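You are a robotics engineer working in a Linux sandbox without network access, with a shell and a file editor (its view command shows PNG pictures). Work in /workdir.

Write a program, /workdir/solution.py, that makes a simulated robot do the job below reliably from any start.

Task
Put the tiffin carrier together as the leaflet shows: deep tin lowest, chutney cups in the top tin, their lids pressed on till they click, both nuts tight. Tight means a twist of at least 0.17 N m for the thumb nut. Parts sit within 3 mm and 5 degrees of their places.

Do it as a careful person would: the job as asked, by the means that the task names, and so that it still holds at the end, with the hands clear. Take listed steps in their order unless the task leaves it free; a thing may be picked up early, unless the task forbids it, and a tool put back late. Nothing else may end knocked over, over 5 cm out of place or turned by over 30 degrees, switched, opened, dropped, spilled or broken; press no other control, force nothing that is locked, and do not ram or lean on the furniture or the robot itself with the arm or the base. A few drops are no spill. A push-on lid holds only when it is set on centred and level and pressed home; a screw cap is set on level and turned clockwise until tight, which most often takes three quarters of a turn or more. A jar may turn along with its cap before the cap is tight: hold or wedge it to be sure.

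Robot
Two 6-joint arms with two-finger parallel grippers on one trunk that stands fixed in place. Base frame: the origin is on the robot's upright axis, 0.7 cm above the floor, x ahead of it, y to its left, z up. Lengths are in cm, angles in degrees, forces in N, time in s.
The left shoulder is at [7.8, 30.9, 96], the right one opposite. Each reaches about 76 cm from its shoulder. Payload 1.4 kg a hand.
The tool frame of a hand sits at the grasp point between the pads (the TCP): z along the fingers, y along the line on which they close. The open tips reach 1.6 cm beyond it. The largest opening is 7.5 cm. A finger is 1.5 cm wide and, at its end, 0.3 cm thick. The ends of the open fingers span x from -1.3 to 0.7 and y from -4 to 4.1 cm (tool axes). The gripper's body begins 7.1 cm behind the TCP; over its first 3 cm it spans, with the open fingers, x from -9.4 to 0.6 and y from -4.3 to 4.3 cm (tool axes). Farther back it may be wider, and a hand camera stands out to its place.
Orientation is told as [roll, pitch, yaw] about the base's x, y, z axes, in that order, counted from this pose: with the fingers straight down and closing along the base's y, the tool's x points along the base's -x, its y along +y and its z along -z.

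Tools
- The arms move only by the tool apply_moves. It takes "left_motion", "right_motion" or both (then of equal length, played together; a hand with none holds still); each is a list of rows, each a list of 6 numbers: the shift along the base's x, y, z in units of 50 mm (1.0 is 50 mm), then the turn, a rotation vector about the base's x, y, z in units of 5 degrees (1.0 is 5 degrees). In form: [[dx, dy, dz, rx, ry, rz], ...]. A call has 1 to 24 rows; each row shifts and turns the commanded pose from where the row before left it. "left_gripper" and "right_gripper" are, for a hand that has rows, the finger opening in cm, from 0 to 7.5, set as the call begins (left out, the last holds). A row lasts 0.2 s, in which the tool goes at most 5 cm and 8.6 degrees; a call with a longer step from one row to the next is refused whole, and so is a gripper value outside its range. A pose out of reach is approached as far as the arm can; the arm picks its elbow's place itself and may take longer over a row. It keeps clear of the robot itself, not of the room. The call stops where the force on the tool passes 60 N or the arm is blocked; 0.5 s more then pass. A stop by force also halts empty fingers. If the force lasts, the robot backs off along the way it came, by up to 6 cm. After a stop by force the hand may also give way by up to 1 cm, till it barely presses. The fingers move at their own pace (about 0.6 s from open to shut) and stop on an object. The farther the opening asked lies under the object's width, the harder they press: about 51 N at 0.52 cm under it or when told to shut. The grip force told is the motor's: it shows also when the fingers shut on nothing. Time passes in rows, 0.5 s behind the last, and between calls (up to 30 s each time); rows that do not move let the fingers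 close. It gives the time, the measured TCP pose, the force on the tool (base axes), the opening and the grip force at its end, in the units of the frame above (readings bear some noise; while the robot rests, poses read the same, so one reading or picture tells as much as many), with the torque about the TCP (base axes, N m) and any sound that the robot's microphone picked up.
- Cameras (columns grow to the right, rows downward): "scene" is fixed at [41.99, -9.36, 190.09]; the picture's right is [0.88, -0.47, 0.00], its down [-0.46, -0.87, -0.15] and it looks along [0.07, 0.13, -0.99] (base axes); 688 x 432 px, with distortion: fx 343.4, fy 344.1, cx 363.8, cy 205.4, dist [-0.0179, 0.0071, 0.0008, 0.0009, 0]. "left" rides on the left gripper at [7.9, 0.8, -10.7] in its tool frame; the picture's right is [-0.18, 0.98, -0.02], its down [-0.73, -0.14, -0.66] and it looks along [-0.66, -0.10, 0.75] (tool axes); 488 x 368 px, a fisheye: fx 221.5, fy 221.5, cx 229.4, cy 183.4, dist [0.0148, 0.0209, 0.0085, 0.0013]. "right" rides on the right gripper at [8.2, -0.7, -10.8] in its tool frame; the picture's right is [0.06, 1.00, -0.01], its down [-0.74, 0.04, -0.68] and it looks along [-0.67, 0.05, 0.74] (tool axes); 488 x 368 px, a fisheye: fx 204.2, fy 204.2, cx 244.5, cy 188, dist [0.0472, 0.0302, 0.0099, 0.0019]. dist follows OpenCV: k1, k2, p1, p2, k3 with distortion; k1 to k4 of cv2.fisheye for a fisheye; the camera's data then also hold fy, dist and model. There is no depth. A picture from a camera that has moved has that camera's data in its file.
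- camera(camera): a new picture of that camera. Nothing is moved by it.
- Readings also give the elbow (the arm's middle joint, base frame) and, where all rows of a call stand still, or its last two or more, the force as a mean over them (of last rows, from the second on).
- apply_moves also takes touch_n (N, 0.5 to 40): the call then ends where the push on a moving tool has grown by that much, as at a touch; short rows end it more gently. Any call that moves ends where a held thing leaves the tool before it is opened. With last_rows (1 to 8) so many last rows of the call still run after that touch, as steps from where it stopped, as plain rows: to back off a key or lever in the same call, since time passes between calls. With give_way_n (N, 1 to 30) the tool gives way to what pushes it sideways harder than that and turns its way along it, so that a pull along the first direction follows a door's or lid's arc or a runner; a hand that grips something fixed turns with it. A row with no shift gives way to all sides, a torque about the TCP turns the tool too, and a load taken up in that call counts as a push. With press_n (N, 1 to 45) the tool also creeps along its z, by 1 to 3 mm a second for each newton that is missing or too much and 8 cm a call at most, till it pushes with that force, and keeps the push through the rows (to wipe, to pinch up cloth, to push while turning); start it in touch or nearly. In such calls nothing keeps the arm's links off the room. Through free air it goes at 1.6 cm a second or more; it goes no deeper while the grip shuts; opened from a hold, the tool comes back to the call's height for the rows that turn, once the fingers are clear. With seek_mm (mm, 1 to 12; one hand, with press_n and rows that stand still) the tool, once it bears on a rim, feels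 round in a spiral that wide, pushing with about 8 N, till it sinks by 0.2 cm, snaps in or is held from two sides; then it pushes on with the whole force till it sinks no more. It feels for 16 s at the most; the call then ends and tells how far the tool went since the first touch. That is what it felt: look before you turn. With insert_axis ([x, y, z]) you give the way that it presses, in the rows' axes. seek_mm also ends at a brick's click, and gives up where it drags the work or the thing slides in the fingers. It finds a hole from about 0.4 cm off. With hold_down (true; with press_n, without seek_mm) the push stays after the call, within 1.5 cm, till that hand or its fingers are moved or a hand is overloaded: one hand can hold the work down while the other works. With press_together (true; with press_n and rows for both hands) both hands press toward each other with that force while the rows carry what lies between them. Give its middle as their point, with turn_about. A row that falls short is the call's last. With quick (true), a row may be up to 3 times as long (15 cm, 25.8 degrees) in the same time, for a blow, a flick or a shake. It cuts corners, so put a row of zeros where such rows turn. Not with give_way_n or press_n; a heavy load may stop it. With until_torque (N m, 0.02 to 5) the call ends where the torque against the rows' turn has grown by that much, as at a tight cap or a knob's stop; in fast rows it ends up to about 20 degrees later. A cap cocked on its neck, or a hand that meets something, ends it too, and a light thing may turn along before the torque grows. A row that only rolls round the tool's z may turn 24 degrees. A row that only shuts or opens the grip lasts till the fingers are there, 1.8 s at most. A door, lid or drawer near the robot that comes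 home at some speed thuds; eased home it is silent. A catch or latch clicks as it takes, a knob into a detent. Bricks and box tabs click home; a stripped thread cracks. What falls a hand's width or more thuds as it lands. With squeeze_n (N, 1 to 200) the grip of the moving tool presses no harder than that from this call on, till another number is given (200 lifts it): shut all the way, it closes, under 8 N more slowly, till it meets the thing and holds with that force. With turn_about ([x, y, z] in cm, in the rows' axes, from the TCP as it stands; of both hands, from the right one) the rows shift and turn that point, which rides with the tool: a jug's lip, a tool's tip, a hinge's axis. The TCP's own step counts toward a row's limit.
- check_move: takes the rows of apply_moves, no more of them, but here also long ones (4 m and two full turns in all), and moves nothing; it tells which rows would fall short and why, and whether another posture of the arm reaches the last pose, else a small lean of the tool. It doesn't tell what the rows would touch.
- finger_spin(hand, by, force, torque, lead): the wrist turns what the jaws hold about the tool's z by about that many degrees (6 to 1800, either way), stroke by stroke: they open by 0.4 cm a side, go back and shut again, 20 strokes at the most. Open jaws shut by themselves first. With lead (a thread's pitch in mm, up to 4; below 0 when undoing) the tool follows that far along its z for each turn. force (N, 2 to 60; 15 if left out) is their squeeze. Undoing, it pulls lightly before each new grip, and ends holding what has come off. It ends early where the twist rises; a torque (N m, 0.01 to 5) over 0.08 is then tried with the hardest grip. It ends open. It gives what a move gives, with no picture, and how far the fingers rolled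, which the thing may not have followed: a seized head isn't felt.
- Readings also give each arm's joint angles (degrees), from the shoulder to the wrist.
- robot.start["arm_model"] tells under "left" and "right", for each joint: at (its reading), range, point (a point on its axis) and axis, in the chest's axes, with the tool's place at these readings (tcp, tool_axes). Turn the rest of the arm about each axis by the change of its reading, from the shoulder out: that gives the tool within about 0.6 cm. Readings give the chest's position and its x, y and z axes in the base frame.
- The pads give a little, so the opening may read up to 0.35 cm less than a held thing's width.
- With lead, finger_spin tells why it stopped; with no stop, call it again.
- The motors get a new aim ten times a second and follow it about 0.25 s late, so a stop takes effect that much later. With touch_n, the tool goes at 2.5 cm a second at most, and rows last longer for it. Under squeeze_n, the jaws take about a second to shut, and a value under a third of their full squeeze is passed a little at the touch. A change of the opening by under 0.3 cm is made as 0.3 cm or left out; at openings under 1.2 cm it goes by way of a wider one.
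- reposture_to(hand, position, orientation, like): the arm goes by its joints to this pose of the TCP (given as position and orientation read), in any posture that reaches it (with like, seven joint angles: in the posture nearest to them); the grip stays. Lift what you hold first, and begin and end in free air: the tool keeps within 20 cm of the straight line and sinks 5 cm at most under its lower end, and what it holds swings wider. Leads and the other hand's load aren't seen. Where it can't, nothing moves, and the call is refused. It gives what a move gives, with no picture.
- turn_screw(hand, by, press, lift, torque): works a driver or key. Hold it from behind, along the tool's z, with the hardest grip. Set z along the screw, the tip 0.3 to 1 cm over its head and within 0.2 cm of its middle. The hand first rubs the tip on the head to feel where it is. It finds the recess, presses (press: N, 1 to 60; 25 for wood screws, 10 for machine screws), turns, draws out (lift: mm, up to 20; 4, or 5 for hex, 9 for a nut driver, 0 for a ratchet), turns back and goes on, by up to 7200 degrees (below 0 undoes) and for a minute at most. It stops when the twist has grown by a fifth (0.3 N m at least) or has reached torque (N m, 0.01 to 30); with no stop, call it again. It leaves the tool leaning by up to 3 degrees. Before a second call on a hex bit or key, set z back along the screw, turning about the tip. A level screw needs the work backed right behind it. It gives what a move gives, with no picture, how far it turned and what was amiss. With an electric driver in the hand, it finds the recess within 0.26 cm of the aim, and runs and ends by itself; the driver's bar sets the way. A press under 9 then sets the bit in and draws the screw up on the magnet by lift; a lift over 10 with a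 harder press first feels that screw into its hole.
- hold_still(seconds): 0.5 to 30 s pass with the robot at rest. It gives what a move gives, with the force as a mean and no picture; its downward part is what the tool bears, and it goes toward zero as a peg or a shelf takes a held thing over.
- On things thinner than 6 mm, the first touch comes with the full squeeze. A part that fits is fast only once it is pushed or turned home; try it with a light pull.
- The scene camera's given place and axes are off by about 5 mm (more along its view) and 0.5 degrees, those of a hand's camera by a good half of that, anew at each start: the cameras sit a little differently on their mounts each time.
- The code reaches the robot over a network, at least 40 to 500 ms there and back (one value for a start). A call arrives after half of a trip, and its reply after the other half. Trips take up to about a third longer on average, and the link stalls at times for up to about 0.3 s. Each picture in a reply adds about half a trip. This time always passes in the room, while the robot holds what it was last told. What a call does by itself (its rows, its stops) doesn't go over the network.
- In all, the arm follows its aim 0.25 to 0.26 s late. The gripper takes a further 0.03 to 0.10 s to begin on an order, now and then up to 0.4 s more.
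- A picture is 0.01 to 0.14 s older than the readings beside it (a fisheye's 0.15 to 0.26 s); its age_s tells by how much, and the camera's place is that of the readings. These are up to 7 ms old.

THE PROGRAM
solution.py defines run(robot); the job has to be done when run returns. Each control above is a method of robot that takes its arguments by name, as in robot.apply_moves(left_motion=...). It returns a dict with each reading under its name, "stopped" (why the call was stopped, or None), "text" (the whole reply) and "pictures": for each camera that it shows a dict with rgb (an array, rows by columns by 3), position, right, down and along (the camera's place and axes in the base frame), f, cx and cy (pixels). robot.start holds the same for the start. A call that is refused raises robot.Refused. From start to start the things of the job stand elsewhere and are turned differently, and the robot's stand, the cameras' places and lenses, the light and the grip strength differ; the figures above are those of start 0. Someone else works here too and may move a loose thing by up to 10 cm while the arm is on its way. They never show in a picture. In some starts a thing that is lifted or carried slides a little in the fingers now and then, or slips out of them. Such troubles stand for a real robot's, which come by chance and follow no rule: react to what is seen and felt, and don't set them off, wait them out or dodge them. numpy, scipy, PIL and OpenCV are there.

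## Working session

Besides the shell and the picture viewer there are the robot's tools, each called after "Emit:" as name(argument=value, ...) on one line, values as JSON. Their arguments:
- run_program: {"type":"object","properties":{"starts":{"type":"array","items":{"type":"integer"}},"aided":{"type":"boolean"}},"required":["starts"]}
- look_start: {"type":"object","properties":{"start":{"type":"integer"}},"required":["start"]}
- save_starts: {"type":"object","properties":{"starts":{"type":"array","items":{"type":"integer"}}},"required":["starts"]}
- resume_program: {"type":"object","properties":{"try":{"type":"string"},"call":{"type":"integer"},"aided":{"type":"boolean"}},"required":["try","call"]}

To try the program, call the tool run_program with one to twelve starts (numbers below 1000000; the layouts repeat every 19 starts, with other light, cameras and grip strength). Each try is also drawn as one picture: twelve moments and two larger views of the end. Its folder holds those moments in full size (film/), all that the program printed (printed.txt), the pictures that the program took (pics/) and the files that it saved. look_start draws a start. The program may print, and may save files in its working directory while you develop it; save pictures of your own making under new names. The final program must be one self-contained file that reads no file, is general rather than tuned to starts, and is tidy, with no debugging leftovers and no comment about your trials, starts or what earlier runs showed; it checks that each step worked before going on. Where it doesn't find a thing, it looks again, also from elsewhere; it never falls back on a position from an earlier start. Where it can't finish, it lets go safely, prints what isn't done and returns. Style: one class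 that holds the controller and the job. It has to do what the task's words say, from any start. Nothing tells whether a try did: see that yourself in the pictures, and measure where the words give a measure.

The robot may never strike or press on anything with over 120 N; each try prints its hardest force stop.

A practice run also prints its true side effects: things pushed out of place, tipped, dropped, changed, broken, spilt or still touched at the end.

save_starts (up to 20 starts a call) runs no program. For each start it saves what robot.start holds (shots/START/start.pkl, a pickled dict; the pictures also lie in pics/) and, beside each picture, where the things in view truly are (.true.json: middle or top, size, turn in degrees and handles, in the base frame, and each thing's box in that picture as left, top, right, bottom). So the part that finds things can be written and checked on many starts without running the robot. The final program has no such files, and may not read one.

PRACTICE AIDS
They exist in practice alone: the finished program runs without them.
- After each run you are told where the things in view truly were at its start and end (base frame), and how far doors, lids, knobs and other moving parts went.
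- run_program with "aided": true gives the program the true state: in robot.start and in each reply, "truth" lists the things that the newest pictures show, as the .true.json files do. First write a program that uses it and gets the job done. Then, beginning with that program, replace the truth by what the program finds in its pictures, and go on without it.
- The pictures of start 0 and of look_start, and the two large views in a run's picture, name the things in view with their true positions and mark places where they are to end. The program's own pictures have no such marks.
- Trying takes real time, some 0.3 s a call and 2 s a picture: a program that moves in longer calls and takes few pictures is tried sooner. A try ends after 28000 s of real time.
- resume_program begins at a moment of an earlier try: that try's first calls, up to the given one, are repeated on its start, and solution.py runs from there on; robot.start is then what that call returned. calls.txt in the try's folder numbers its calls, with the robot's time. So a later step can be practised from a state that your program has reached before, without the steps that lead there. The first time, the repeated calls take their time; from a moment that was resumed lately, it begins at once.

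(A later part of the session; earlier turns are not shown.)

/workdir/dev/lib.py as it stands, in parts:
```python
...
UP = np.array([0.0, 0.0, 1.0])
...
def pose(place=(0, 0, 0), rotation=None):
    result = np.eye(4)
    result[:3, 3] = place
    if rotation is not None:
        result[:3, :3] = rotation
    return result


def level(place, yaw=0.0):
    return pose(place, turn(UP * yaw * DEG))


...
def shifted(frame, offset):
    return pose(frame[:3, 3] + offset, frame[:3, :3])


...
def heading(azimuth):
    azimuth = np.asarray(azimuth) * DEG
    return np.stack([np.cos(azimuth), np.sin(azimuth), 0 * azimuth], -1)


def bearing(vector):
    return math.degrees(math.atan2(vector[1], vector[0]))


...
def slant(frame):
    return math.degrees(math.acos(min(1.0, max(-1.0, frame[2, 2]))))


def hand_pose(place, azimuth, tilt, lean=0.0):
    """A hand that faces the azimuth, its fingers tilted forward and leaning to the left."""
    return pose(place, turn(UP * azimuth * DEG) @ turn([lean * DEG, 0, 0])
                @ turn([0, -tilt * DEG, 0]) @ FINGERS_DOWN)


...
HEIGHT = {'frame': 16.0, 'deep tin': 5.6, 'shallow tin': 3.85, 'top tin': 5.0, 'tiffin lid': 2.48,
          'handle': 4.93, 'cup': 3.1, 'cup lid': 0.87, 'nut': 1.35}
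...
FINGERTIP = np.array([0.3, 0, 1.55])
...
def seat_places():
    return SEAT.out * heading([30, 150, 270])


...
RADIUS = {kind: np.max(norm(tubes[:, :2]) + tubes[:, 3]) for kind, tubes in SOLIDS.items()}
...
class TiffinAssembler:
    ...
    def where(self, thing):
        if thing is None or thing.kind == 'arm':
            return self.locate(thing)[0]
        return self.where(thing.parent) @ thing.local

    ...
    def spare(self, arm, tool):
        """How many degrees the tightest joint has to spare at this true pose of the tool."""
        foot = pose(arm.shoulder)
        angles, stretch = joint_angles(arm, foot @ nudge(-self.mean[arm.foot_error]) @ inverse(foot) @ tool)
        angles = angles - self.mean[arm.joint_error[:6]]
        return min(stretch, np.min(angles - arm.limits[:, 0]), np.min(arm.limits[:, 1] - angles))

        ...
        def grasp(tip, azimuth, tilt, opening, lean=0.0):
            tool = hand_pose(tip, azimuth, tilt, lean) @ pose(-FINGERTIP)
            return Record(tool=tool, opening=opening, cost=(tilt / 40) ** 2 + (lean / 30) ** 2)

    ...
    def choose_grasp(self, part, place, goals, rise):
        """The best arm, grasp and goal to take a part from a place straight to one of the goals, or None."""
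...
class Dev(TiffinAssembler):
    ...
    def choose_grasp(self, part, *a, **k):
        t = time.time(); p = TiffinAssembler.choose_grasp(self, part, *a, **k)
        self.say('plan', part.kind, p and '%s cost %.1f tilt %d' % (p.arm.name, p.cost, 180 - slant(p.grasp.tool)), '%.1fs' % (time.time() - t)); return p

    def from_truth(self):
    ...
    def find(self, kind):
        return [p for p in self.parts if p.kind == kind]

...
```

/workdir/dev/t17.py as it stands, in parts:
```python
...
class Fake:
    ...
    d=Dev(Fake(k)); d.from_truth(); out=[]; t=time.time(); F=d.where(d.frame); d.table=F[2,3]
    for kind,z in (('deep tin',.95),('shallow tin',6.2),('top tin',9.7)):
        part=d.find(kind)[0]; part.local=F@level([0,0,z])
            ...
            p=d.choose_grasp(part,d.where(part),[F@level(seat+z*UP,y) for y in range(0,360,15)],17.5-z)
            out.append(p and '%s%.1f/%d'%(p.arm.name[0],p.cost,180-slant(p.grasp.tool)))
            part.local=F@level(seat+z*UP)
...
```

View /workdir/v/a.png

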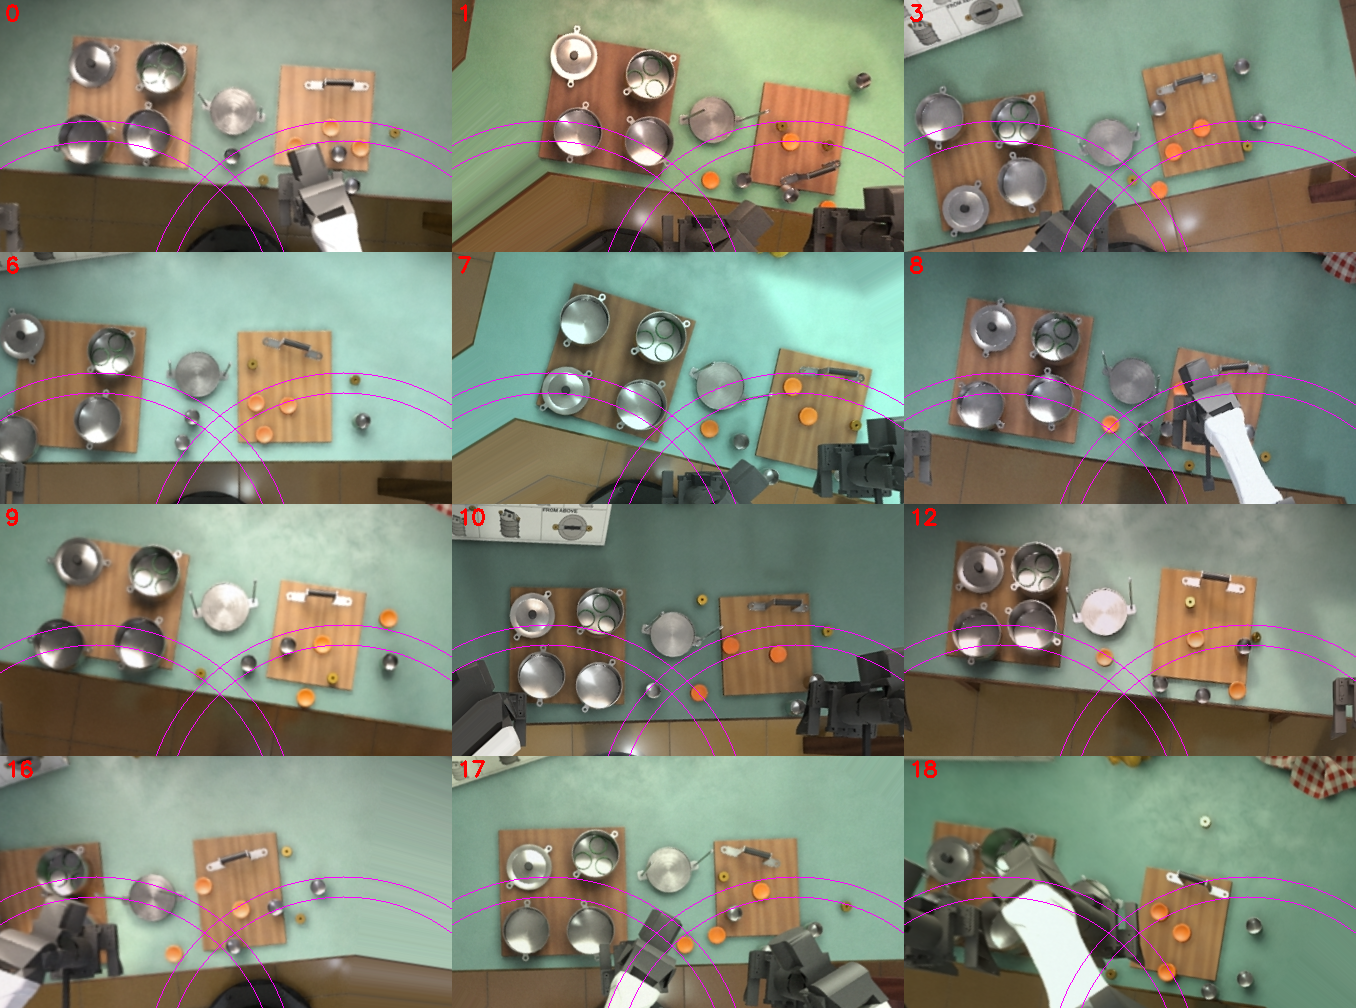

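```bash
cd /workdir/dev && cat > t19.py <<'E'
from t17 import *
d=Dev(Fake(0))
for z in (75,88,90.5):
    print(z,[ (t,max(r for r in np.arange(30,80,.5) if d.spare(d.right,hand_pose(d.right.foot*[1,1,0]+r*heading(30)+z*UP,30,t)@pose(-FINGERTIP))>3)) for t in (0,10,20,30,40,50,60)])
E
python3 t19.py
cat > t20.py <<'E'
from t17 import *
move=float(sys.argv[1])
def fmt(p): return '%-9s'%(p and '%s%.1f/%d'%(p.arm.name[0],p.cost,180-slant(p.grasp.tool)))
for k in (0,1,6,7,9,10,12,17,18):
  for flip in (0,180):
    d=Dev(Fake(k)); d.from_truth(); out=[]; F=d.where(d.frame); d.table=F[2,3]
    yaw=np.mean([t['yaw'] for t in d.robot.truth if 'board' in t['name']] or [-95])
    F=d.frame.local=shifted(F,-move*heading(yaw+90))
    for kind,z in (('deep tin',.95),('shallow tin',6.2),('top tin',9.7)):
        part=d.find(kind)[0]; part.local=F@level([0,0,z],flip)
    for p in d.parts:
        if RADIUS[p.kind]<3: p.local=shifted(p.local,[0,0,-50])
    for kind,z in (('cup',10.4),('cup lid',12.9)):
        for seat,part in zip(seat_places(),d.find(kind)):
            o=[]
            for y in (-25,12):
                p=d.choose_grasp(part,level([48,y,F[2,3]+.8]),[F@level([0,0,0],flip)@level(seat+z*UP,y) for y in range(0,360,15)],17.5-z)
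                o.append(p)
            out.append(fmt(o[0]) if o[0] else '*'+fmt(o[1])[:-1])
            part.local=F@level([0,0,0],flip)@level(seat+z*UP)
    print(k,F[:2,3].round(),round(bearing(F[:3,0])),flip,*out)
E
python3 t20.py 0 > /tmp/a.txt & python3 t20.py 9.5 > /tmp/b.txt; wait; cat /tmp/a.txt /tmp/b.txt
```

```text
75 [(0, np.float64(47.5)), (10, np.float64(52.0)), (20, np.float64(56.5)), (30, np.float64(61.0)), (40, np.float64(65.5)), (50, np.float64(69.0)), (60, np.float64(72.0))]
88 [(0, np.float64(44.5)), (10, np.float64(49.0)), (20, np.float64(53.5)), (30, np.float64(58.5)), (40, np.float64(63.0)), (50, np.float64(67.5)), (60, np.float64(71.5))]
90.5 [(0, np.float64(43.0)), (10, np.float64(48.0)), (20, np.float64(52.5)), (30, np.float64(57.5)), (40, np.float64(62.5)), (50, np.float64(67.0)), (60, np.float64(71.0))]
[0] plan cup left cost 4.0 tilt 54 0.2s
[0] plan cup left cost 3.8 tilt 54 0.3s
[0] plan cup right cost 3.5 tilt 49 0.2s
[0] plan cup right cost 3.5 tilt 49 0.2s
[0] plan cup None 0.2s
[0] plan cup None 0.3s
[0] plan cup lid left cost 4.9 tilt 54 0.2s
[0] plan cup lid left cost 4.7 tilt 54 0.3s
[0] plan cup lid right cost 3.4 tilt 49 0.2s
[0] plan cup lid right cost 3.4 tilt 49 0.3s
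[0] plan cup lid None 0.2s
[0] plan cup lid None 0.3s
0 [60. -3.] -103 0 l4.0/54   r3.5/49   *None     l4.9/54   r3.4/49   *None    
[0] plan cup right cost 5.4 tilt 54 0.2s
[0] plan cup right cost 5.4 tilt 54 0.3s
[0] plan cup None 0.2s
[0] plan cup None 0.3s
[0] plan cup right cost 4.5 tilt 54 0.2s
[0] plan cup right cost 4.5 tilt 54 0.2s
[0] plan cup lid None 0.2s
[0] plan cup lid None 0.3s
[0] plan cup lid None 0.2s
[0] plan cup lid None 0.3s
[0] plan cup lid right cost 3.7 tilt 49 0.2s
[0] plan cup lid right cost 3.7 tilt 49 0.3s
0 [60. -3.] -103 180 r5.4/54   *None     r4.5/54   *None     *None     r3.7/49  
[0] plan cup right cost 4.4 tilt 49 0.3s
[0] plan cup right cost 4.4 tilt 49 0.2s
[0] plan cup right cost 3.0 tilt 43 0.3s
[0] plan cup right cost 3.0 tilt 43 0.2s
[0] plan cup None 0.3s
[0] plan cup None 0.3s
[0] plan cup lid None 0.3s
[0] plan cup lid None 0.3s
[0] plan cup lid right cost 3.0 tilt 43 0.3s
[0] plan cup lid right cost 3.0 tilt 43 0.2s
[0] plan cup lid right cost 3.6 tilt 25 0.4s
[0] plan cup lid None 0.3s
1 [ 59. -11.] -91 0 r4.4/49   r3.0/43   *None     *None     r3.0/43   r3.6/25  
[0] plan cup None 0.3s
[0] plan cup None 0.3s
[0] plan cup None 0.3s
[0] plan cup None 0.2s
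[0] plan cup right cost 2.8 tilt 43 0.2s
[0] plan cup right cost 2.9 tilt 43 0.2s
[0] plan cup lid None 0.3s
[0] plan cup lid None 0.3s
[0] plan cup lid None 0.3s
[0] plan cup lid None 0.3s
[0] plan cup lid right cost 2.8 tilt 37 0.3s
[0] plan cup lid right cost 2.9 tilt 37 0.2s
1 [ 59. -11.] -91 180 *None     *None     r2.8/43   *None     *None     r2.8/37  
[0] plan cup left cost 3.4 tilt 54 0.2s
[0] plan cup left cost 2.7 tilt 43 0.3s
[0] plan cup right cost 4.6 tilt 54 0.2s
[0] plan cup right cost 4.6 tilt 54 0.4s
[0] plan cup None 0.2s
[0] plan cup None 0.4s
[0] plan cup lid left cost 3.8 tilt 54 0.2s
[0] plan cup lid left cost 2.9 tilt 43 0.4s
[0] plan cup lid right cost 4.3 tilt 54 0.2s
[0] plan cup lid right cost 4.3 tilt 54 0.4s
[0] plan cup lid None 0.2s
[0] plan cup lid None 0.5s
6 [57.  8.] -92 0 l3.4/54   r4.6/54   *None     l3.8/54   r4.3/54   *None    
[0] plan cup None 0.2s
[0] plan cup None 0.4s
[0] plan cup left cost 6.0 tilt 54 0.2s
[0] plan cup left cost 5.9 tilt 54 0.4s
[0] plan cup left cost 4.5 tilt 54 0.2s
[0] plan cup left cost 2.7 tilt 37 0.4s
[0] plan cup lid None 0.2s
[0] plan cup lid None 0.4s
[0] plan cup lid None 0.2s
[0] plan cup lid None 0.5s
[0] plan cup lid left cost 4.3 tilt 54 0.2s
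[0] plan cup lid left cost 2.8 tilt 37 0.4s
6 [57.  8.] -92 180 *None     l6.0/54   l4.5/54   *None     *None     l4.3/54  
[0] plan cup left cost 5.5 tilt 54 0.3s
[0] plan cup left cost 5.3 tilt 54 0.3s
[0] plan cup right cost 2.5 tilt 37 0.2s
[0] plan cup right cost 2.5 tilt 37 0.2s
[0] plan cup None 0.3s
[0] plan cup None 0.3s
[0] plan cup lid None 0.3s
[0] plan cup lid None 0.3s
[0] plan cup lid right cost 2.5 tilt 30 0.3s
[0] plan cup lid right cost 2.6 tilt 37 0.3s
[0] plan cup lid right cost 3.5 tilt 25 0.4s
[0] plan cup lid None 0.3s
7 [ 55. -12.] -119 0 l5.5/54   r2.5/37   *None     *None     r2.5/30   r3.5/25  
[0] plan cup right cost 3.2 tilt 43 0.3s
[0] plan cup right cost 3.2 tilt 43 0.3s
[0] plan cup right cost 2.8 tilt 18 0.3s
[0] plan cup None 0.3s
[0] plan cup right cost 2.6 tilt 37 0.3s
[0] plan cup right cost 2.7 tilt 37 0.3s
[0] plan cup lid right cost 3.5 tilt 43 0.4s
[0] plan cup lid right cost 3.5 tilt 43 0.3s
[0] plan cup lid right cost 2.6 tilt 18 0.3s
[0] plan cup lid None 0.3s
[0] plan cup lid right cost 2.7 tilt 37 0.3s
[0] plan cup lid right cost 2.7 tilt 37 0.3s
7 [ 55. -12.] -119 180 r3.2/43   r2.8/18   r2.6/37   r3.5/43   r2.6/18   r2.7/37  
[0] plan cup left cost 4.3 tilt 54 0.2s
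[0] plan cup left cost 4.2 tilt 54 0.2s
[0] plan cup None 0.2s
[0] plan cup None 0.2s
[0] plan cup None 0.2s
[0] plan cup None 0.3s
[0] plan cup lid left cost 5.0 tilt 54 0.2s
[0] plan cup lid left cost 4.8 tilt 54 0.2s
[0] plan cup lid None 0.2s
[0] plan cup lid None 0.2s
[0] plan cup lid None 0.2s
[0] plan cup lid None 0.3s
9 [63. -2.] -80 0 l4.3/54   *None     *None     l5.0/54   *None     *None    
[0] plan cup None 0.2s
[0] plan cup None 0.2s
[0] plan cup None 0.2s
[0] plan cup None 0.2s
[0] plan cup right cost 4.6 tilt 54 0.2s
[0] plan cup right cost 4.6 tilt 54 0.2s
[0] plan cup lid None 0.2s
[0] plan cup lid None 0.3s
[0] plan cup lid None 0.2s
[0] plan cup lid None 0.2s
[0] plan cup lid right cost 4.3 tilt 54 0.2s
[0] plan cup lid right cost 4.3 tilt 54 0.2s
9 [63. -2.] -80 180 *None     *None     r4.6/54   *None     *None     r4.3/54  
[0] plan cup left cost 3.5 tilt 54 0.2s
[0] plan cup left cost 3.1 tilt 49 0.3s
[0] plan cup right cost 2.9 tilt 43 0.2s
[0] plan cup right cost 2.9 tilt 43 0.3s
[0] plan cup None 0.3s
[0] plan cup None 0.4s
[0] plan cup lid left cost 3.8 tilt 54 0.3s
[0] plan cup lid left cost 3.4 tilt 49 0.4s
[0] plan cup lid right cost 3.0 tilt 43 0.2s
[0] plan cup lid right cost 3.0 tilt 43 0.4s
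[0] plan cup lid None 0.3s
[0] plan cup lid None 0.4s
10 [56. -0.] -103 0 l3.5/54   r2.9/43   *None     l3.8/54   r3.0/43   *None    
[0] plan cup right cost 4.4 tilt 49 0.2s
[0] plan cup right cost 4.4 tilt 49 0.4s
[0] plan cup None 0.2s
[0] plan cup None 0.4s
[0] plan cup right cost 3.6 tilt 49 0.2s
[0] plan cup left cost 3.0 tilt 43 0.3s
[0] plan cup lid right cost 5.5 tilt 54 0.3s
[0] plan cup lid right cost 5.5 tilt 54 0.4s
[0] plan cup lid None 0.3s
[0] plan cup lid None 0.4s
[0] plan cup lid right cost 3.4 tilt 49 0.2s
[0] plan cup lid left cost 3.0 tilt 43 0.3s
10 [56. -0.] -103 180 r4.4/49   *None     r3.6/49   r5.5/54   *None     r3.4/49  
[0] plan cup left cost 3.5 tilt 54 0.2s
[0] plan cup left cost 3.0 tilt 49 0.3s
[0] plan cup None 0.2s
[0] plan cup None 0.3s
[0] plan cup None 0.2s
[0] plan cup None 0.3s
[0] plan cup lid left cost 3.8 tilt 54 0.2s
[0] plan cup lid left cost 3.3 tilt 49 0.3s
[0] plan cup lid None 0.2s
[0] plan cup lid None 0.3s
[0] plan cup lid None 0.2s
[0] plan cup lid None 0.4s
12 [60.  4.] -81 0 l3.5/54   *None     *None     l3.8/54   *None     *None    
[0] plan cup None 0.2s
[0] plan cup None 0.3s
[0] plan cup left cost 6.4 tilt 54 0.2s
[0] plan cup left cost 6.2 tilt 54 0.3s
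[0] plan cup left cost 4.6 tilt 54 0.2s
[0] plan cup left cost 3.7 tilt 49 0.3s
[0] plan cup lid None 0.2s
[0] plan cup lid None 0.3s
[0] plan cup lid None 0.2s
[0] plan cup lid None 0.3s
[0] plan cup lid right cost 4.4 tilt 54 0.2s
[0] plan cup lid left cost 3.5 tilt 49 0.3s
12 [60.  4.] -81 180 *None     l6.4/54   l4.6/54   *None     *None     r4.4/54  
[0] plan cup left cost 3.5 tilt 54 0.2s
[0] plan cup left cost 3.3 tilt 54 0.3s
[0] plan cup None 0.2s
[0] plan cup None 0.3s
[0] plan cup None 0.2s
[0] plan cup None 0.3s
[0] plan cup lid left cost 3.8 tilt 54 0.2s
[0] plan cup lid left cost 3.5 tilt 49 0.3s
[0] plan cup lid None 0.2s
[0] plan cup lid None 0.3s
[0] plan cup lid None 0.2s
[0] plan cup lid None 0.3s
17 [60.  0.] -79 0 l3.5/54   *None     *None     l3.8/54   *None     *None    
[0] plan cup None 0.2s
[0] plan cup None 0.3s
[0] plan cup None 0.2s
[0] plan cup None 0.3s
[0] plan cup right cost 4.5 tilt 54 0.2s
[0] plan cup right cost 4.5 tilt 54 0.3s
[0] plan cup lid None 0.2s
[0] plan cup lid None 0.3s
[0] plan cup lid None 0.2s
[0] plan cup lid None 0.3s
[0] plan cup lid right cost 3.7 tilt 49 0.2s
[0] plan cup lid right cost 3.7 tilt 49 0.3s
17 [60.  0.] -79 180 *None     *None     r4.5/54   *None     *None     r3.7/49  
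[0] plan cup left cost 3.4 tilt 54 0.3s
[0] plan cup None 0.4s
[0] plan cup right cost 3.5 tilt 49 0.3s
[0] plan cup None 0.4s
[0] plan cup None 0.3s
[0] plan cup None 0.4s
[0] plan cup lid left cost 3.7 tilt 54 0.3s
[0] plan cup lid None 0.5s
[0] plan cup lid right cost 3.1 tilt 43 0.3s
[0] plan cup lid None 0.5s
[0] plan cup lid None 0.3s
[0] plan cup lid None 0.5s
18 [52.  8.] -89 0 l3.4/54   r3.5/49   *None     l3.7/54   r3.1/43   *None    
[0] plan cup right cost 5.3 tilt 54 0.3s
[0] plan cup None 0.4s
[0] plan cup left cost 4.6 tilt 54 0.3s
[0] plan cup None 0.4s
[0] plan cup right cost 3.7 tilt 49 0.3s
[0] plan cup None 0.4s
[0] plan cup lid None 0.3s
[0] plan cup lid None 0.4s
[0] plan cup lid left cost 5.1 tilt 54 0.3s
[0] plan cup lid None 0.5s
[0] plan cup lid right cost 3.5 tilt 49 0.3s
[0] plan cup lid None 0.5s
18 [52.  8.] -89 180 r5.3/54   l4.6/54   r3.7/49   *None     l5.1/54   r3.5/49  
[0] plan cup left cost 3.4 tilt 54 0.3s
[0] plan cup left cost 2.7 tilt 43 0.3s
[0] plan cup right cost 2.5 tilt 37 0.2s
[0] plan cup right cost 2.5 tilt 37 0.3s
[0] plan cup None 0.3s
[0] plan cup None 0.4s
[0] plan cup lid left cost 3.8 tilt 54 0.3s
[0] plan cup lid left cost 2.8 tilt 37 0.4s
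[0] plan cup lid right cost 2.5 tilt 30 0.2s
[0] plan cup lid right cost 2.6 tilt 30 0.4s
[0] plan cup lid right cost 2.8 tilt 18 0.3s
[0] plan cup lid left cost 3.4 tilt 25 0.5s
0 [50. -3.] -103 0 l3.4/54   r2.5/37   *None     l3.8/54   r2.5/30   r2.8/18  
[0] plan cup right cost 3.2 tilt 43 0.3s
[0] plan cup right cost 3.2 tilt 43 0.4s
[0] plan cup right cost 2.7 tilt 18 0.3s
[0] plan cup left cost 5.2 tilt 49 0.4s
[0] plan cup right cost 2.5 tilt 37 0.2s
[0] plan cup right cost 2.6 tilt 37 0.3s
[0] plan cup lid right cost 3.5 tilt 43 0.3s
[0] plan cup lid right cost 3.5 tilt 43 0.4s
[0] plan cup lid right cost 2.6 tilt 18 0.3s
[0] plan cup lid None 0.5s
[0] plan cup lid right cost 2.6 tilt 30 0.2s
[0] plan cup lid left cost 2.7 tilt 37 0.4s
0 [50. -3.] -103 180 r3.2/43   r2.7/18   r2.5/37   r3.5/43   r2.6/18   r2.6/30  
[0] plan cup right cost 3.2 tilt 43 0.4s
[0] plan cup left cost 2.9 tilt 43 0.2s
[0] plan cup right cost 2.4 tilt 30 0.3s
[0] plan cup right cost 2.5 tilt 37 0.3s
[0] plan cup right cost 2.3 tilt 10 0.3s
[0] plan cup None 0.3s
[0] plan cup lid right cost 3.5 tilt 43 0.4s
[0] plan cup lid left cost 3.0 tilt 43 0.3s
[0] plan cup lid right cost 2.4 tilt 30 0.3s
[0] plan cup lid right cost 2.6 tilt 30 0.3s
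[0] plan cup lid right cost 2.1 tilt 10 0.3s
[0] plan cup lid None 0.4s
1 [50. -9.] -91 0 r3.2/43   r2.4/30   r2.3/10   r3.5/43   r2.4/30   r2.1/10  
[0] plan cup right cost 3.5 tilt 43 0.4s
[0] plan cup right cost 3.5 tilt 43 0.3s
[0] plan cup right cost 2.4 tilt 10 0.3s
[0] plan cup left cost 4.7 tilt 49 0.3s
[0] plan cup right cost 2.4 tilt 30 0.3s
[0] plan cup right cost 2.5 tilt 37 0.3s
[0] plan cup lid right cost 3.7 tilt 43 0.4s
[0] plan cup lid right cost 3.7 tilt 43 0.4s
[0] plan cup lid right cost 2.1 tilt 10 0.3s
[0] plan cup lid None 0.3s
[0] plan cup lid right cost 2.4 tilt 30 0.3s
[0] plan cup lid right cost 2.6 tilt 30 0.3s
1 [50. -9.] -91 180 r3.5/43   r2.4/10   r2.4/30   r3.7/43   r2.1/10   r2.4/30  
[0] plan cup left cost 3.4 tilt 54 0.2s
[0] plan cup None 0.5s
[0] plan cup right cost 2.8 tilt 43 0.2s
[0] plan cup None 0.5s
[0] plan cup None 0.2s
[0] plan cup None 0.5s
[0] plan cup lid left cost 3.8 tilt 54 0.3s
[0] plan cup lid None 0.5s
[0] plan cup lid right cost 2.8 tilt 37 0.2s
[0] plan cup lid None 0.6s
[0] plan cup lid None 0.3s
[0] plan cup lid None 0.6s
6 [47.  9.] -92 0 l3.4/54   r2.8/43   *None     l3.8/54   r2.8/37   *None    
[0] plan cup right cost 3.8 tilt 54 0.2s
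[0] plan cup None 0.5s
[0] plan cup left cost 4.0 tilt 54 0.2s
[0] plan cup None 0.5s
[0] plan cup right cost 3.5 tilt 43 0.2s
[0] plan cup None 0.5s
[0] plan cup lid right cost 4.2 tilt 49 0.3s
[0] plan cup lid None 0.5s
[0] plan cup lid right cost 3.5 tilt 25 0.3s
[0] plan cup lid None 0.6s
[0] plan cup lid right cost 3.1 tilt 43 0.2s
[0] plan cup lid None 0.6s
6 [47.  9.] -92 180 r3.8/54   l4.0/54   r3.5/43   r4.2/49   r3.5/25   r3.1/43  
[0] plan cup right cost 2.3 tilt 10 0.3s
[0] plan cup left cost 3.0 tilt 43 0.3s
[0] plan cup right cost 2.3 tilt 30 0.3s
[0] plan cup right cost 2.5 tilt 37 0.3s
[0] plan cup right cost 2.2 tilt 10 0.3s
[0] plan cup None 0.4s
[0] plan cup lid right cost 2.1 tilt 10 0.3s
[0] plan cup lid left cost 3.0 tilt 43 0.4s
[0] plan cup lid right cost 2.4 tilt 30 0.3s
[0] plan cup lid right cost 2.5 tilt 30 0.3s
[0] plan cup lid right cost 2.1 tilt 10 0.3s
[0] plan cup lid left cost 3.5 tilt 25 0.4s
7 [46. -9.] -119 0 r2.3/10   r2.3/30   r2.2/10   r2.1/10   r2.4/30   r2.1/10  
[0] plan cup right cost 2.4 tilt 30 0.3s
[0] plan cup right cost 2.5 tilt 37 0.3s
[0] plan cup right cost 2.0 tilt 10 0.3s
[0] plan cup None 0.4s
[0] plan cup right cost 2.4 tilt 30 0.3s
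[0] plan cup right cost 2.5 tilt 37 0.3s
[0] plan cup lid right cost 2.5 tilt 30 0.4s
[0] plan cup lid right cost 2.6 tilt 30 0.4s
[0] plan cup lid right cost 2.0 tilt 10 0.3s
[0] plan cup lid None 0.4s
[0] plan cup lid right cost 2.4 tilt 30 0.4s
[0] plan cup lid right cost 2.6 tilt 30 0.3s
7 [46. -9.] -119 180 r2.4/30   r2.0/10   r2.4/30   r2.5/30   r2.0/10   r2.4/30  
[0] plan cup left cost 3.4 tilt 54 0.3s
[0] plan cup left cost 2.7 tilt 43 0.3s
[0] plan cup right cost 3.0 tilt 43 0.2s
[0] plan cup right cost 3.0 tilt 43 0.4s
[0] plan cup None 0.3s
[0] plan cup None 0.4s
[0] plan cup lid left cost 3.8 tilt 54 0.3s
[0] plan cup lid left cost 2.8 tilt 37 0.3s
[0] plan cup lid right cost 3.0 tilt 43 0.2s
[0] plan cup lid right cost 3.0 tilt 43 0.4s
[0] plan cup lid right cost 3.6 tilt 25 0.3s
[0] plan cup lid None 0.5s
9 [54. -0.] -80 0 l3.4/54   r3.0/43   *None     l3.8/54   r3.0/43   r3.6/25  
[0] plan cup None 0.2s
[0] plan cup None 0.4s
[0] plan cup left cost 4.5 tilt 54 0.2s
[0] plan cup left cost 4.3 tilt 54 0.4s
[0] plan cup right cost 2.8 tilt 43 0.2s
[0] plan cup right cost 2.9 tilt 43 0.4s
[0] plan cup lid None 0.3s
[0] plan cup lid left cost 3.6 tilt 25 0.4s
[0] plan cup lid left cost 5.0 tilt 54 0.3s
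[0] plan cup lid left cost 4.9 tilt 54 0.4s
[0] plan cup lid right cost 2.8 tilt 37 0.2s
[0] plan cup lid right cost 2.9 tilt 37 0.4s
9 [54. -0.] -80 180 *None     l4.5/54   r2.8/43   *l3.6/25  l5.0/54   r2.8/37  
[0] plan cup left cost 3.4 tilt 54 0.3s
[0] plan cup left cost 2.4 tilt 37 0.3s
[0] plan cup right cost 2.4 tilt 30 0.2s
[0] plan cup left cost 3.5 tilt 37 0.4s
[0] plan cup right cost 2.8 tilt 18 0.3s
[0] plan cup left cost 3.7 tilt 18 0.5s
[0] plan cup lid left cost 3.8 tilt 54 0.3s
[0] plan cup lid left cost 2.6 tilt 37 0.3s
[0] plan cup lid right cost 2.4 tilt 30 0.2s
[0] plan cup lid left cost 3.7 tilt 37 0.5s
[0] plan cup lid right cost 2.6 tilt 18 0.3s
[0] plan cup lid left cost 4.9 tilt 18 0.5s
10 [46. -1.] -103 0 l3.4/54   r2.4/30   r2.8/18   l3.8/54   r2.4/30   r2.6/18  
[0] plan cup right cost 2.8 tilt 43 0.3s
[0] plan cup right cost 3.4 tilt 54 0.4s
[0] plan cup right cost 2.6 tilt 18 0.3s
[0] plan cup left cost 4.4 tilt 49 0.5s
[0] plan cup right cost 2.5 tilt 37 0.2s
[0] plan cup left cost 2.4 tilt 37 0.3s
[0] plan cup lid right cost 2.7 tilt 37 0.3s
[0] plan cup lid right cost 3.9 tilt 54 0.5s
[0] plan cup lid right cost 2.2 tilt 10 0.3s
[0] plan cup lid left cost 4.9 tilt 49 0.5s
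[0] plan cup lid right cost 2.5 tilt 30 0.2s
[0] plan cup lid left cost 2.6 tilt 37 0.3s
10 [46. -1.] -103 180 r2.8/43   r2.6/18   r2.5/37   r2.7/37   r2.2/10   r2.5/30  
[0] plan cup left cost 3.4 tilt 54 0.2s
[0] plan cup left cost 3.3 tilt 54 0.4s
[0] plan cup right cost 2.9 tilt 43 0.2s
[0] plan cup None 0.4s
[0] plan cup None 0.2s
[0] plan cup None 0.4s
[0] plan cup lid left cost 3.7 tilt 54 0.3s
[0] plan cup lid left cost 3.7 tilt 54 0.4s
[0] plan cup lid right cost 3.0 tilt 43 0.2s
[0] plan cup lid None 0.4s
[0] plan cup lid right cost 4.2 tilt 25 0.3s
[0] plan cup lid None 0.5s
12 [50.  5.] -81 0 l3.4/54   r2.9/43   *None     l3.7/54   r3.0/43   r4.2/25  
[0] plan cup right cost 5.0 tilt 49 0.2s
[0] plan cup None 0.4s
[0] plan cup left cost 3.8 tilt 54 0.2s
[0] plan cup left cost 3.8 tilt 54 0.4s
[0] plan cup right cost 2.9 tilt 43 0.2s
[0] plan cup left cost 4.4 tilt 49 0.5s
[0] plan cup lid None 0.3s
[0] plan cup lid None 0.5s
[0] plan cup lid left cost 4.8 tilt 54 0.3s
[0] plan cup lid left cost 4.8 tilt 54 0.5s
[0] plan cup lid right cost 2.9 tilt 43 0.2s
[0] plan cup lid left cost 4.3 tilt 54 0.5s
12 [50.  5.] -81 180 r5.0/49   l3.8/54   r2.9/43   *None     l4.8/54   r2.9/43  
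[0] plan cup left cost 3.4 tilt 54 0.3s
[0] plan cup left cost 2.5 tilt 37 0.3s
[0] plan cup right cost 2.7 tilt 37 0.2s
[0] plan cup right cost 3.7 tilt 54 0.4s
[0] plan cup None 0.3s
[0] plan cup None 0.4s
[0] plan cup lid left cost 3.7 tilt 54 0.3s
[0] plan cup lid left cost 2.6 tilt 37 0.3s
[0] plan cup lid right cost 2.7 tilt 37 0.3s
[0] plan cup lid right cost 4.0 tilt 49 0.4s
[0] plan cup lid right cost 3.4 tilt 25 0.3s
[0] plan cup lid None 0.4s
17 [51.  0.] -79 0 l3.4/54   r2.7/37   *None     l3.7/54   r2.7/37   r3.4/25  
[0] plan cup right cost 4.6 tilt 49 0.3s
[0] plan cup right cost 5.1 tilt 49 0.4s
[0] plan cup left cost 3.9 tilt 54 0.3s
[0] plan cup left cost 3.4 tilt 49 0.4s
[0] plan cup right cost 2.5 tilt 37 0.2s
[0] plan cup left cost 2.8 tilt 43 0.3s
[0] plan cup lid None 0.3s
[0] plan cup lid None 0.4s
[0] plan cup lid right cost 3.5 tilt 25 0.3s
[0] plan cup lid left cost 3.6 tilt 43 0.4s
[0] plan cup lid right cost 2.6 tilt 37 0.2s
[0] plan cup lid left cost 2.8 tilt 37 0.3s
17 [51.  0.] -79 180 r4.6/49   l3.9/54   r2.5/37   *None     r3.5/25   r2.6/37  
[0] plan cup left cost 3.4 tilt 54 0.3s
[0] plan cup None 0.4s
[0] plan cup right cost 2.5 tilt 37 0.2s
[0] plan cup None 0.4s
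[0] plan cup None 0.3s
[0] plan cup None 0.4s
[0] plan cup lid left cost 3.8 tilt 54 0.3s
[0] plan cup lid None 0.5s
[0] plan cup lid right cost 2.6 tilt 30 0.2s
[0] plan cup lid None 0.5s
[0] plan cup lid right cost 3.5 tilt 25 0.3s
[0] plan cup lid None 0.5s
18 [42.  9.] -89 0 l3.4/54   r2.5/37   *None     l3.8/54   r2.6/30   r3.5/25  
[0] plan cup right cost 3.3 tilt 43 0.3s
[0] plan cup None 0.4s
[0] plan cup left cost 3.9 tilt 54 0.3s
[0] plan cup None 0.4s
[0] plan cup right cost 2.7 tilt 37 0.3s
[0] plan cup None 0.4s
[0] plan cup lid right cost 3.5 tilt 43 0.3s
[0] plan cup lid None 0.5s
[0] plan cup lid right cost 2.7 tilt 18 0.3s
[0] plan cup lid None 0.5s
[0] plan cup lid right cost 2.7 tilt 37 0.3s
[0] plan cup lid None 0.5s
18 [42.  9.] -89 180 r3.3/43   l3.9/54   r2.7/37   r3.5/43   r2.7/18   r2.7/37  
```

```bash
cd /workdir/dev && cat > t20.py <<'E'
from t17 import *
move=float(sys.argv[1]); mode=sys.argv[2]
def fmt(p): return '%-8s'%(p and '%s%.1f/%d'%(p.arm.name[0],p.cost,180.5-slant(p.grasp.tool)))
class D(Dev):
    def say(s,*a): pass
    def grasps(self, kind):
        scale, top = self.scale, self.scale * HEIGHT[kind]
        def grasp(tip, azimuth, tilt, opening, lean=0.0):
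            tool = hand_pose(tip, azimuth, tilt, lean) @ pose([-min(0.74, 0.1 + tilt / 45), 0, -1.55])
            return Record(tool=tool, opening=opening, cost=(tilt / 40) ** 2 + (lean / 30) ** 2)
        tilts = (0, 10, 18, 25, 31, 37, 43, 49, 54)
        if kind=='cup' and mode=='wall':
            return [grasp((top-1.0)*UP+1.85*heading(a+s),a,t,1.7) for a in range(0,360,15) for s in (90,-90) for t in tilts]
        depth, opening = {'cup': (0.8, 5.0), 'cup lid': (0.65, 5.3)}[kind]
        return [grasp((top - depth) * UP, azimuth, tilt, opening) for azimuth in range(0, 360, 15) for tilt in tilts]
for k in (0,1,6,9,10,12,17,18):
  for flip in (0,180):
    d=D(Fake(k)); d.from_truth(); out=[]; F=d.where(d.frame); d.table=F[2,3]
    yaw=np.mean([t['yaw'] for t in d.robot.truth if 'board' in t['name']] or [-95])
    F=d.frame.local=shifted(F,-move*heading(yaw+90))
    for kind,z in (('deep tin',.95),('shallow tin',6.2),('top tin',9.7)):
        part=d.find(kind)[0]; part.local=F@level([0,0,z],flip)
    for p in d.parts:
        if RADIUS[p.kind]<3: p.local=shifted(p.local,[0,0,-50])
    for kind,z in (('cup',10.4),('cup lid',13.3)):
        for seat,part in zip(seat_places(),d.find(kind)):
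            o=[]
            for y in (-25,12):
                p=d.choose_grasp(part,level([45,y,F[2,3]+.8]),[F@level([0,0,0],flip)@level(seat+z*UP,y) for y in range(0,360,15)],17.5-z)
                o.append(p)
                if p: break
            out.append(' '+fmt(o[0]) if o[0] else '*'+fmt(o[1]))
            part.local=F@level([0,0,0],flip)@level(seat+(z-.55*(kind!='cup'))*UP)
    print('%2d %3d'%(k,flip),*out)
E
python3 t20.py 0 wall > /tmp/a.txt & python3 t20.py 9.5 out > /tmp/b.txt; wait; cat /tmp/a.txt; echo; cat /tmp/b.txt
```

```text
 0   0  r2.5/43   r3.0/49   r3.7/43   l4.3/54   r3.8/49   r3.7/43 
 0 180  r2.5/43   r3.6/37   r3.4/49   r5.4/54   r3.1/37   r3.8/49 
 1   0  r2.2/37   r2.9/43   r2.5/31   r5.3/54   r3.5/43   r2.9/31 
 1 180  r2.1/31   r2.6/31   r2.9/43  *None      r3.1/31   r3.4/43 
 6   0  l2.9/49   l3.3/49   r3.8/43   l3.9/49   r4.1/54   l5.0/49 
 6 180  r2.9/49   l3.2/49   l3.3/49  *l2.9/31   r3.9/43   l3.9/49 
 9   0  r3.0/49   l3.7/49   r4.0/43   l4.8/54   r4.5/54   r3.7/43 
 9 180  r3.0/49   r3.9/43   r3.9/54  *None     *None      r4.2/54 
10   0  r2.2/37   r2.7/43   r2.9/31   l4.0/49   r3.5/43   r3.4/37 
10 180  r2.3/37   r2.6/31   r3.2/49   r5.3/54   r2.9/31   r3.7/43 
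12   0  r3.0/49   l3.3/49   r3.9/43   l4.0/49   r4.2/54   r3.7/43 
12 180  r3.0/49   l3.4/49   l3.5/49  *l3.2/37   l5.9/54   l4.0/49 
17   0  r2.8/49   l3.4/49   r3.8/43   l4.1/49   r4.2/54   r3.6/43 
17 180  r2.7/43   l3.5/49   r3.8/49  *l3.5/37  *None      r3.9/49 
18   0  r2.3/37   r2.9/49   r3.7/37   l3.9/49   r3.7/43   r3.5/37 
18 180  r2.5/43   r3.0/31   r3.2/49   r5.4/54   r3.1/37   r3.8/49 

 0   0  l3.3/49   r2.6/37   r2.5/25   r3.3/31   r2.9/31   r2.6/18 
 0 180  r3.4/43   r2.2/18   r2.7/37   r3.6/43   r2.5/18   r3.1/31 
 1   0  l3.3/49   r2.6/37   r2.0/18   r3.6/43   r2.7/25   r2.4/18 
 1 180  r3.7/43   r2.0/18   r2.6/37   r3.1/25   r2.5/18   r2.7/25 
 6   0  l3.2/49   r2.8/43  *None      l3.9/49   r3.3/37   r3.2/31 
 6 180  r4.0/54   r3.1/31   r3.1/49   r4.2/54   r2.8/31   r3.6/43 
 9   0  l3.3/49   r3.0/43   r3.1/31   l3.9/49   r3.5/43   r2.9/31 
 9 180 *l3.1/31   r3.7/31   r2.8/43  *l2.9/31   r3.0/31   r3.4/37 
10   0  l3.2/49   r2.6/37   r2.2/18   r2.7/18   r2.7/25   r2.5/18 
10 180  r2.9/43   r2.0/18   r2.6/37   r3.2/37   r2.4/18   r2.9/31 
12   0  l3.3/49   r2.9/43   r3.2/31   l3.9/49   r3.4/43   r2.9/31 
12 180  r4.7/54   r3.2/31   r2.8/43   r5.4/54   r2.9/31   r3.4/43 
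17   0  l3.3/49   r2.8/43   r2.5/25   l3.9/49   r3.2/37   r2.7/25 
17 180  r4.7/54   r3.1/25   r2.7/37   r5.4/54   r2.7/25   r3.1/37 
18   0  l3.2/49   r2.7/37   r3.1/31   l3.9/49   r3.0/31   r2.7/25 
18 180  r3.5/43   r2.4/25   r2.8/43   r3.7/43   r2.6/25   r3.2/37 
```

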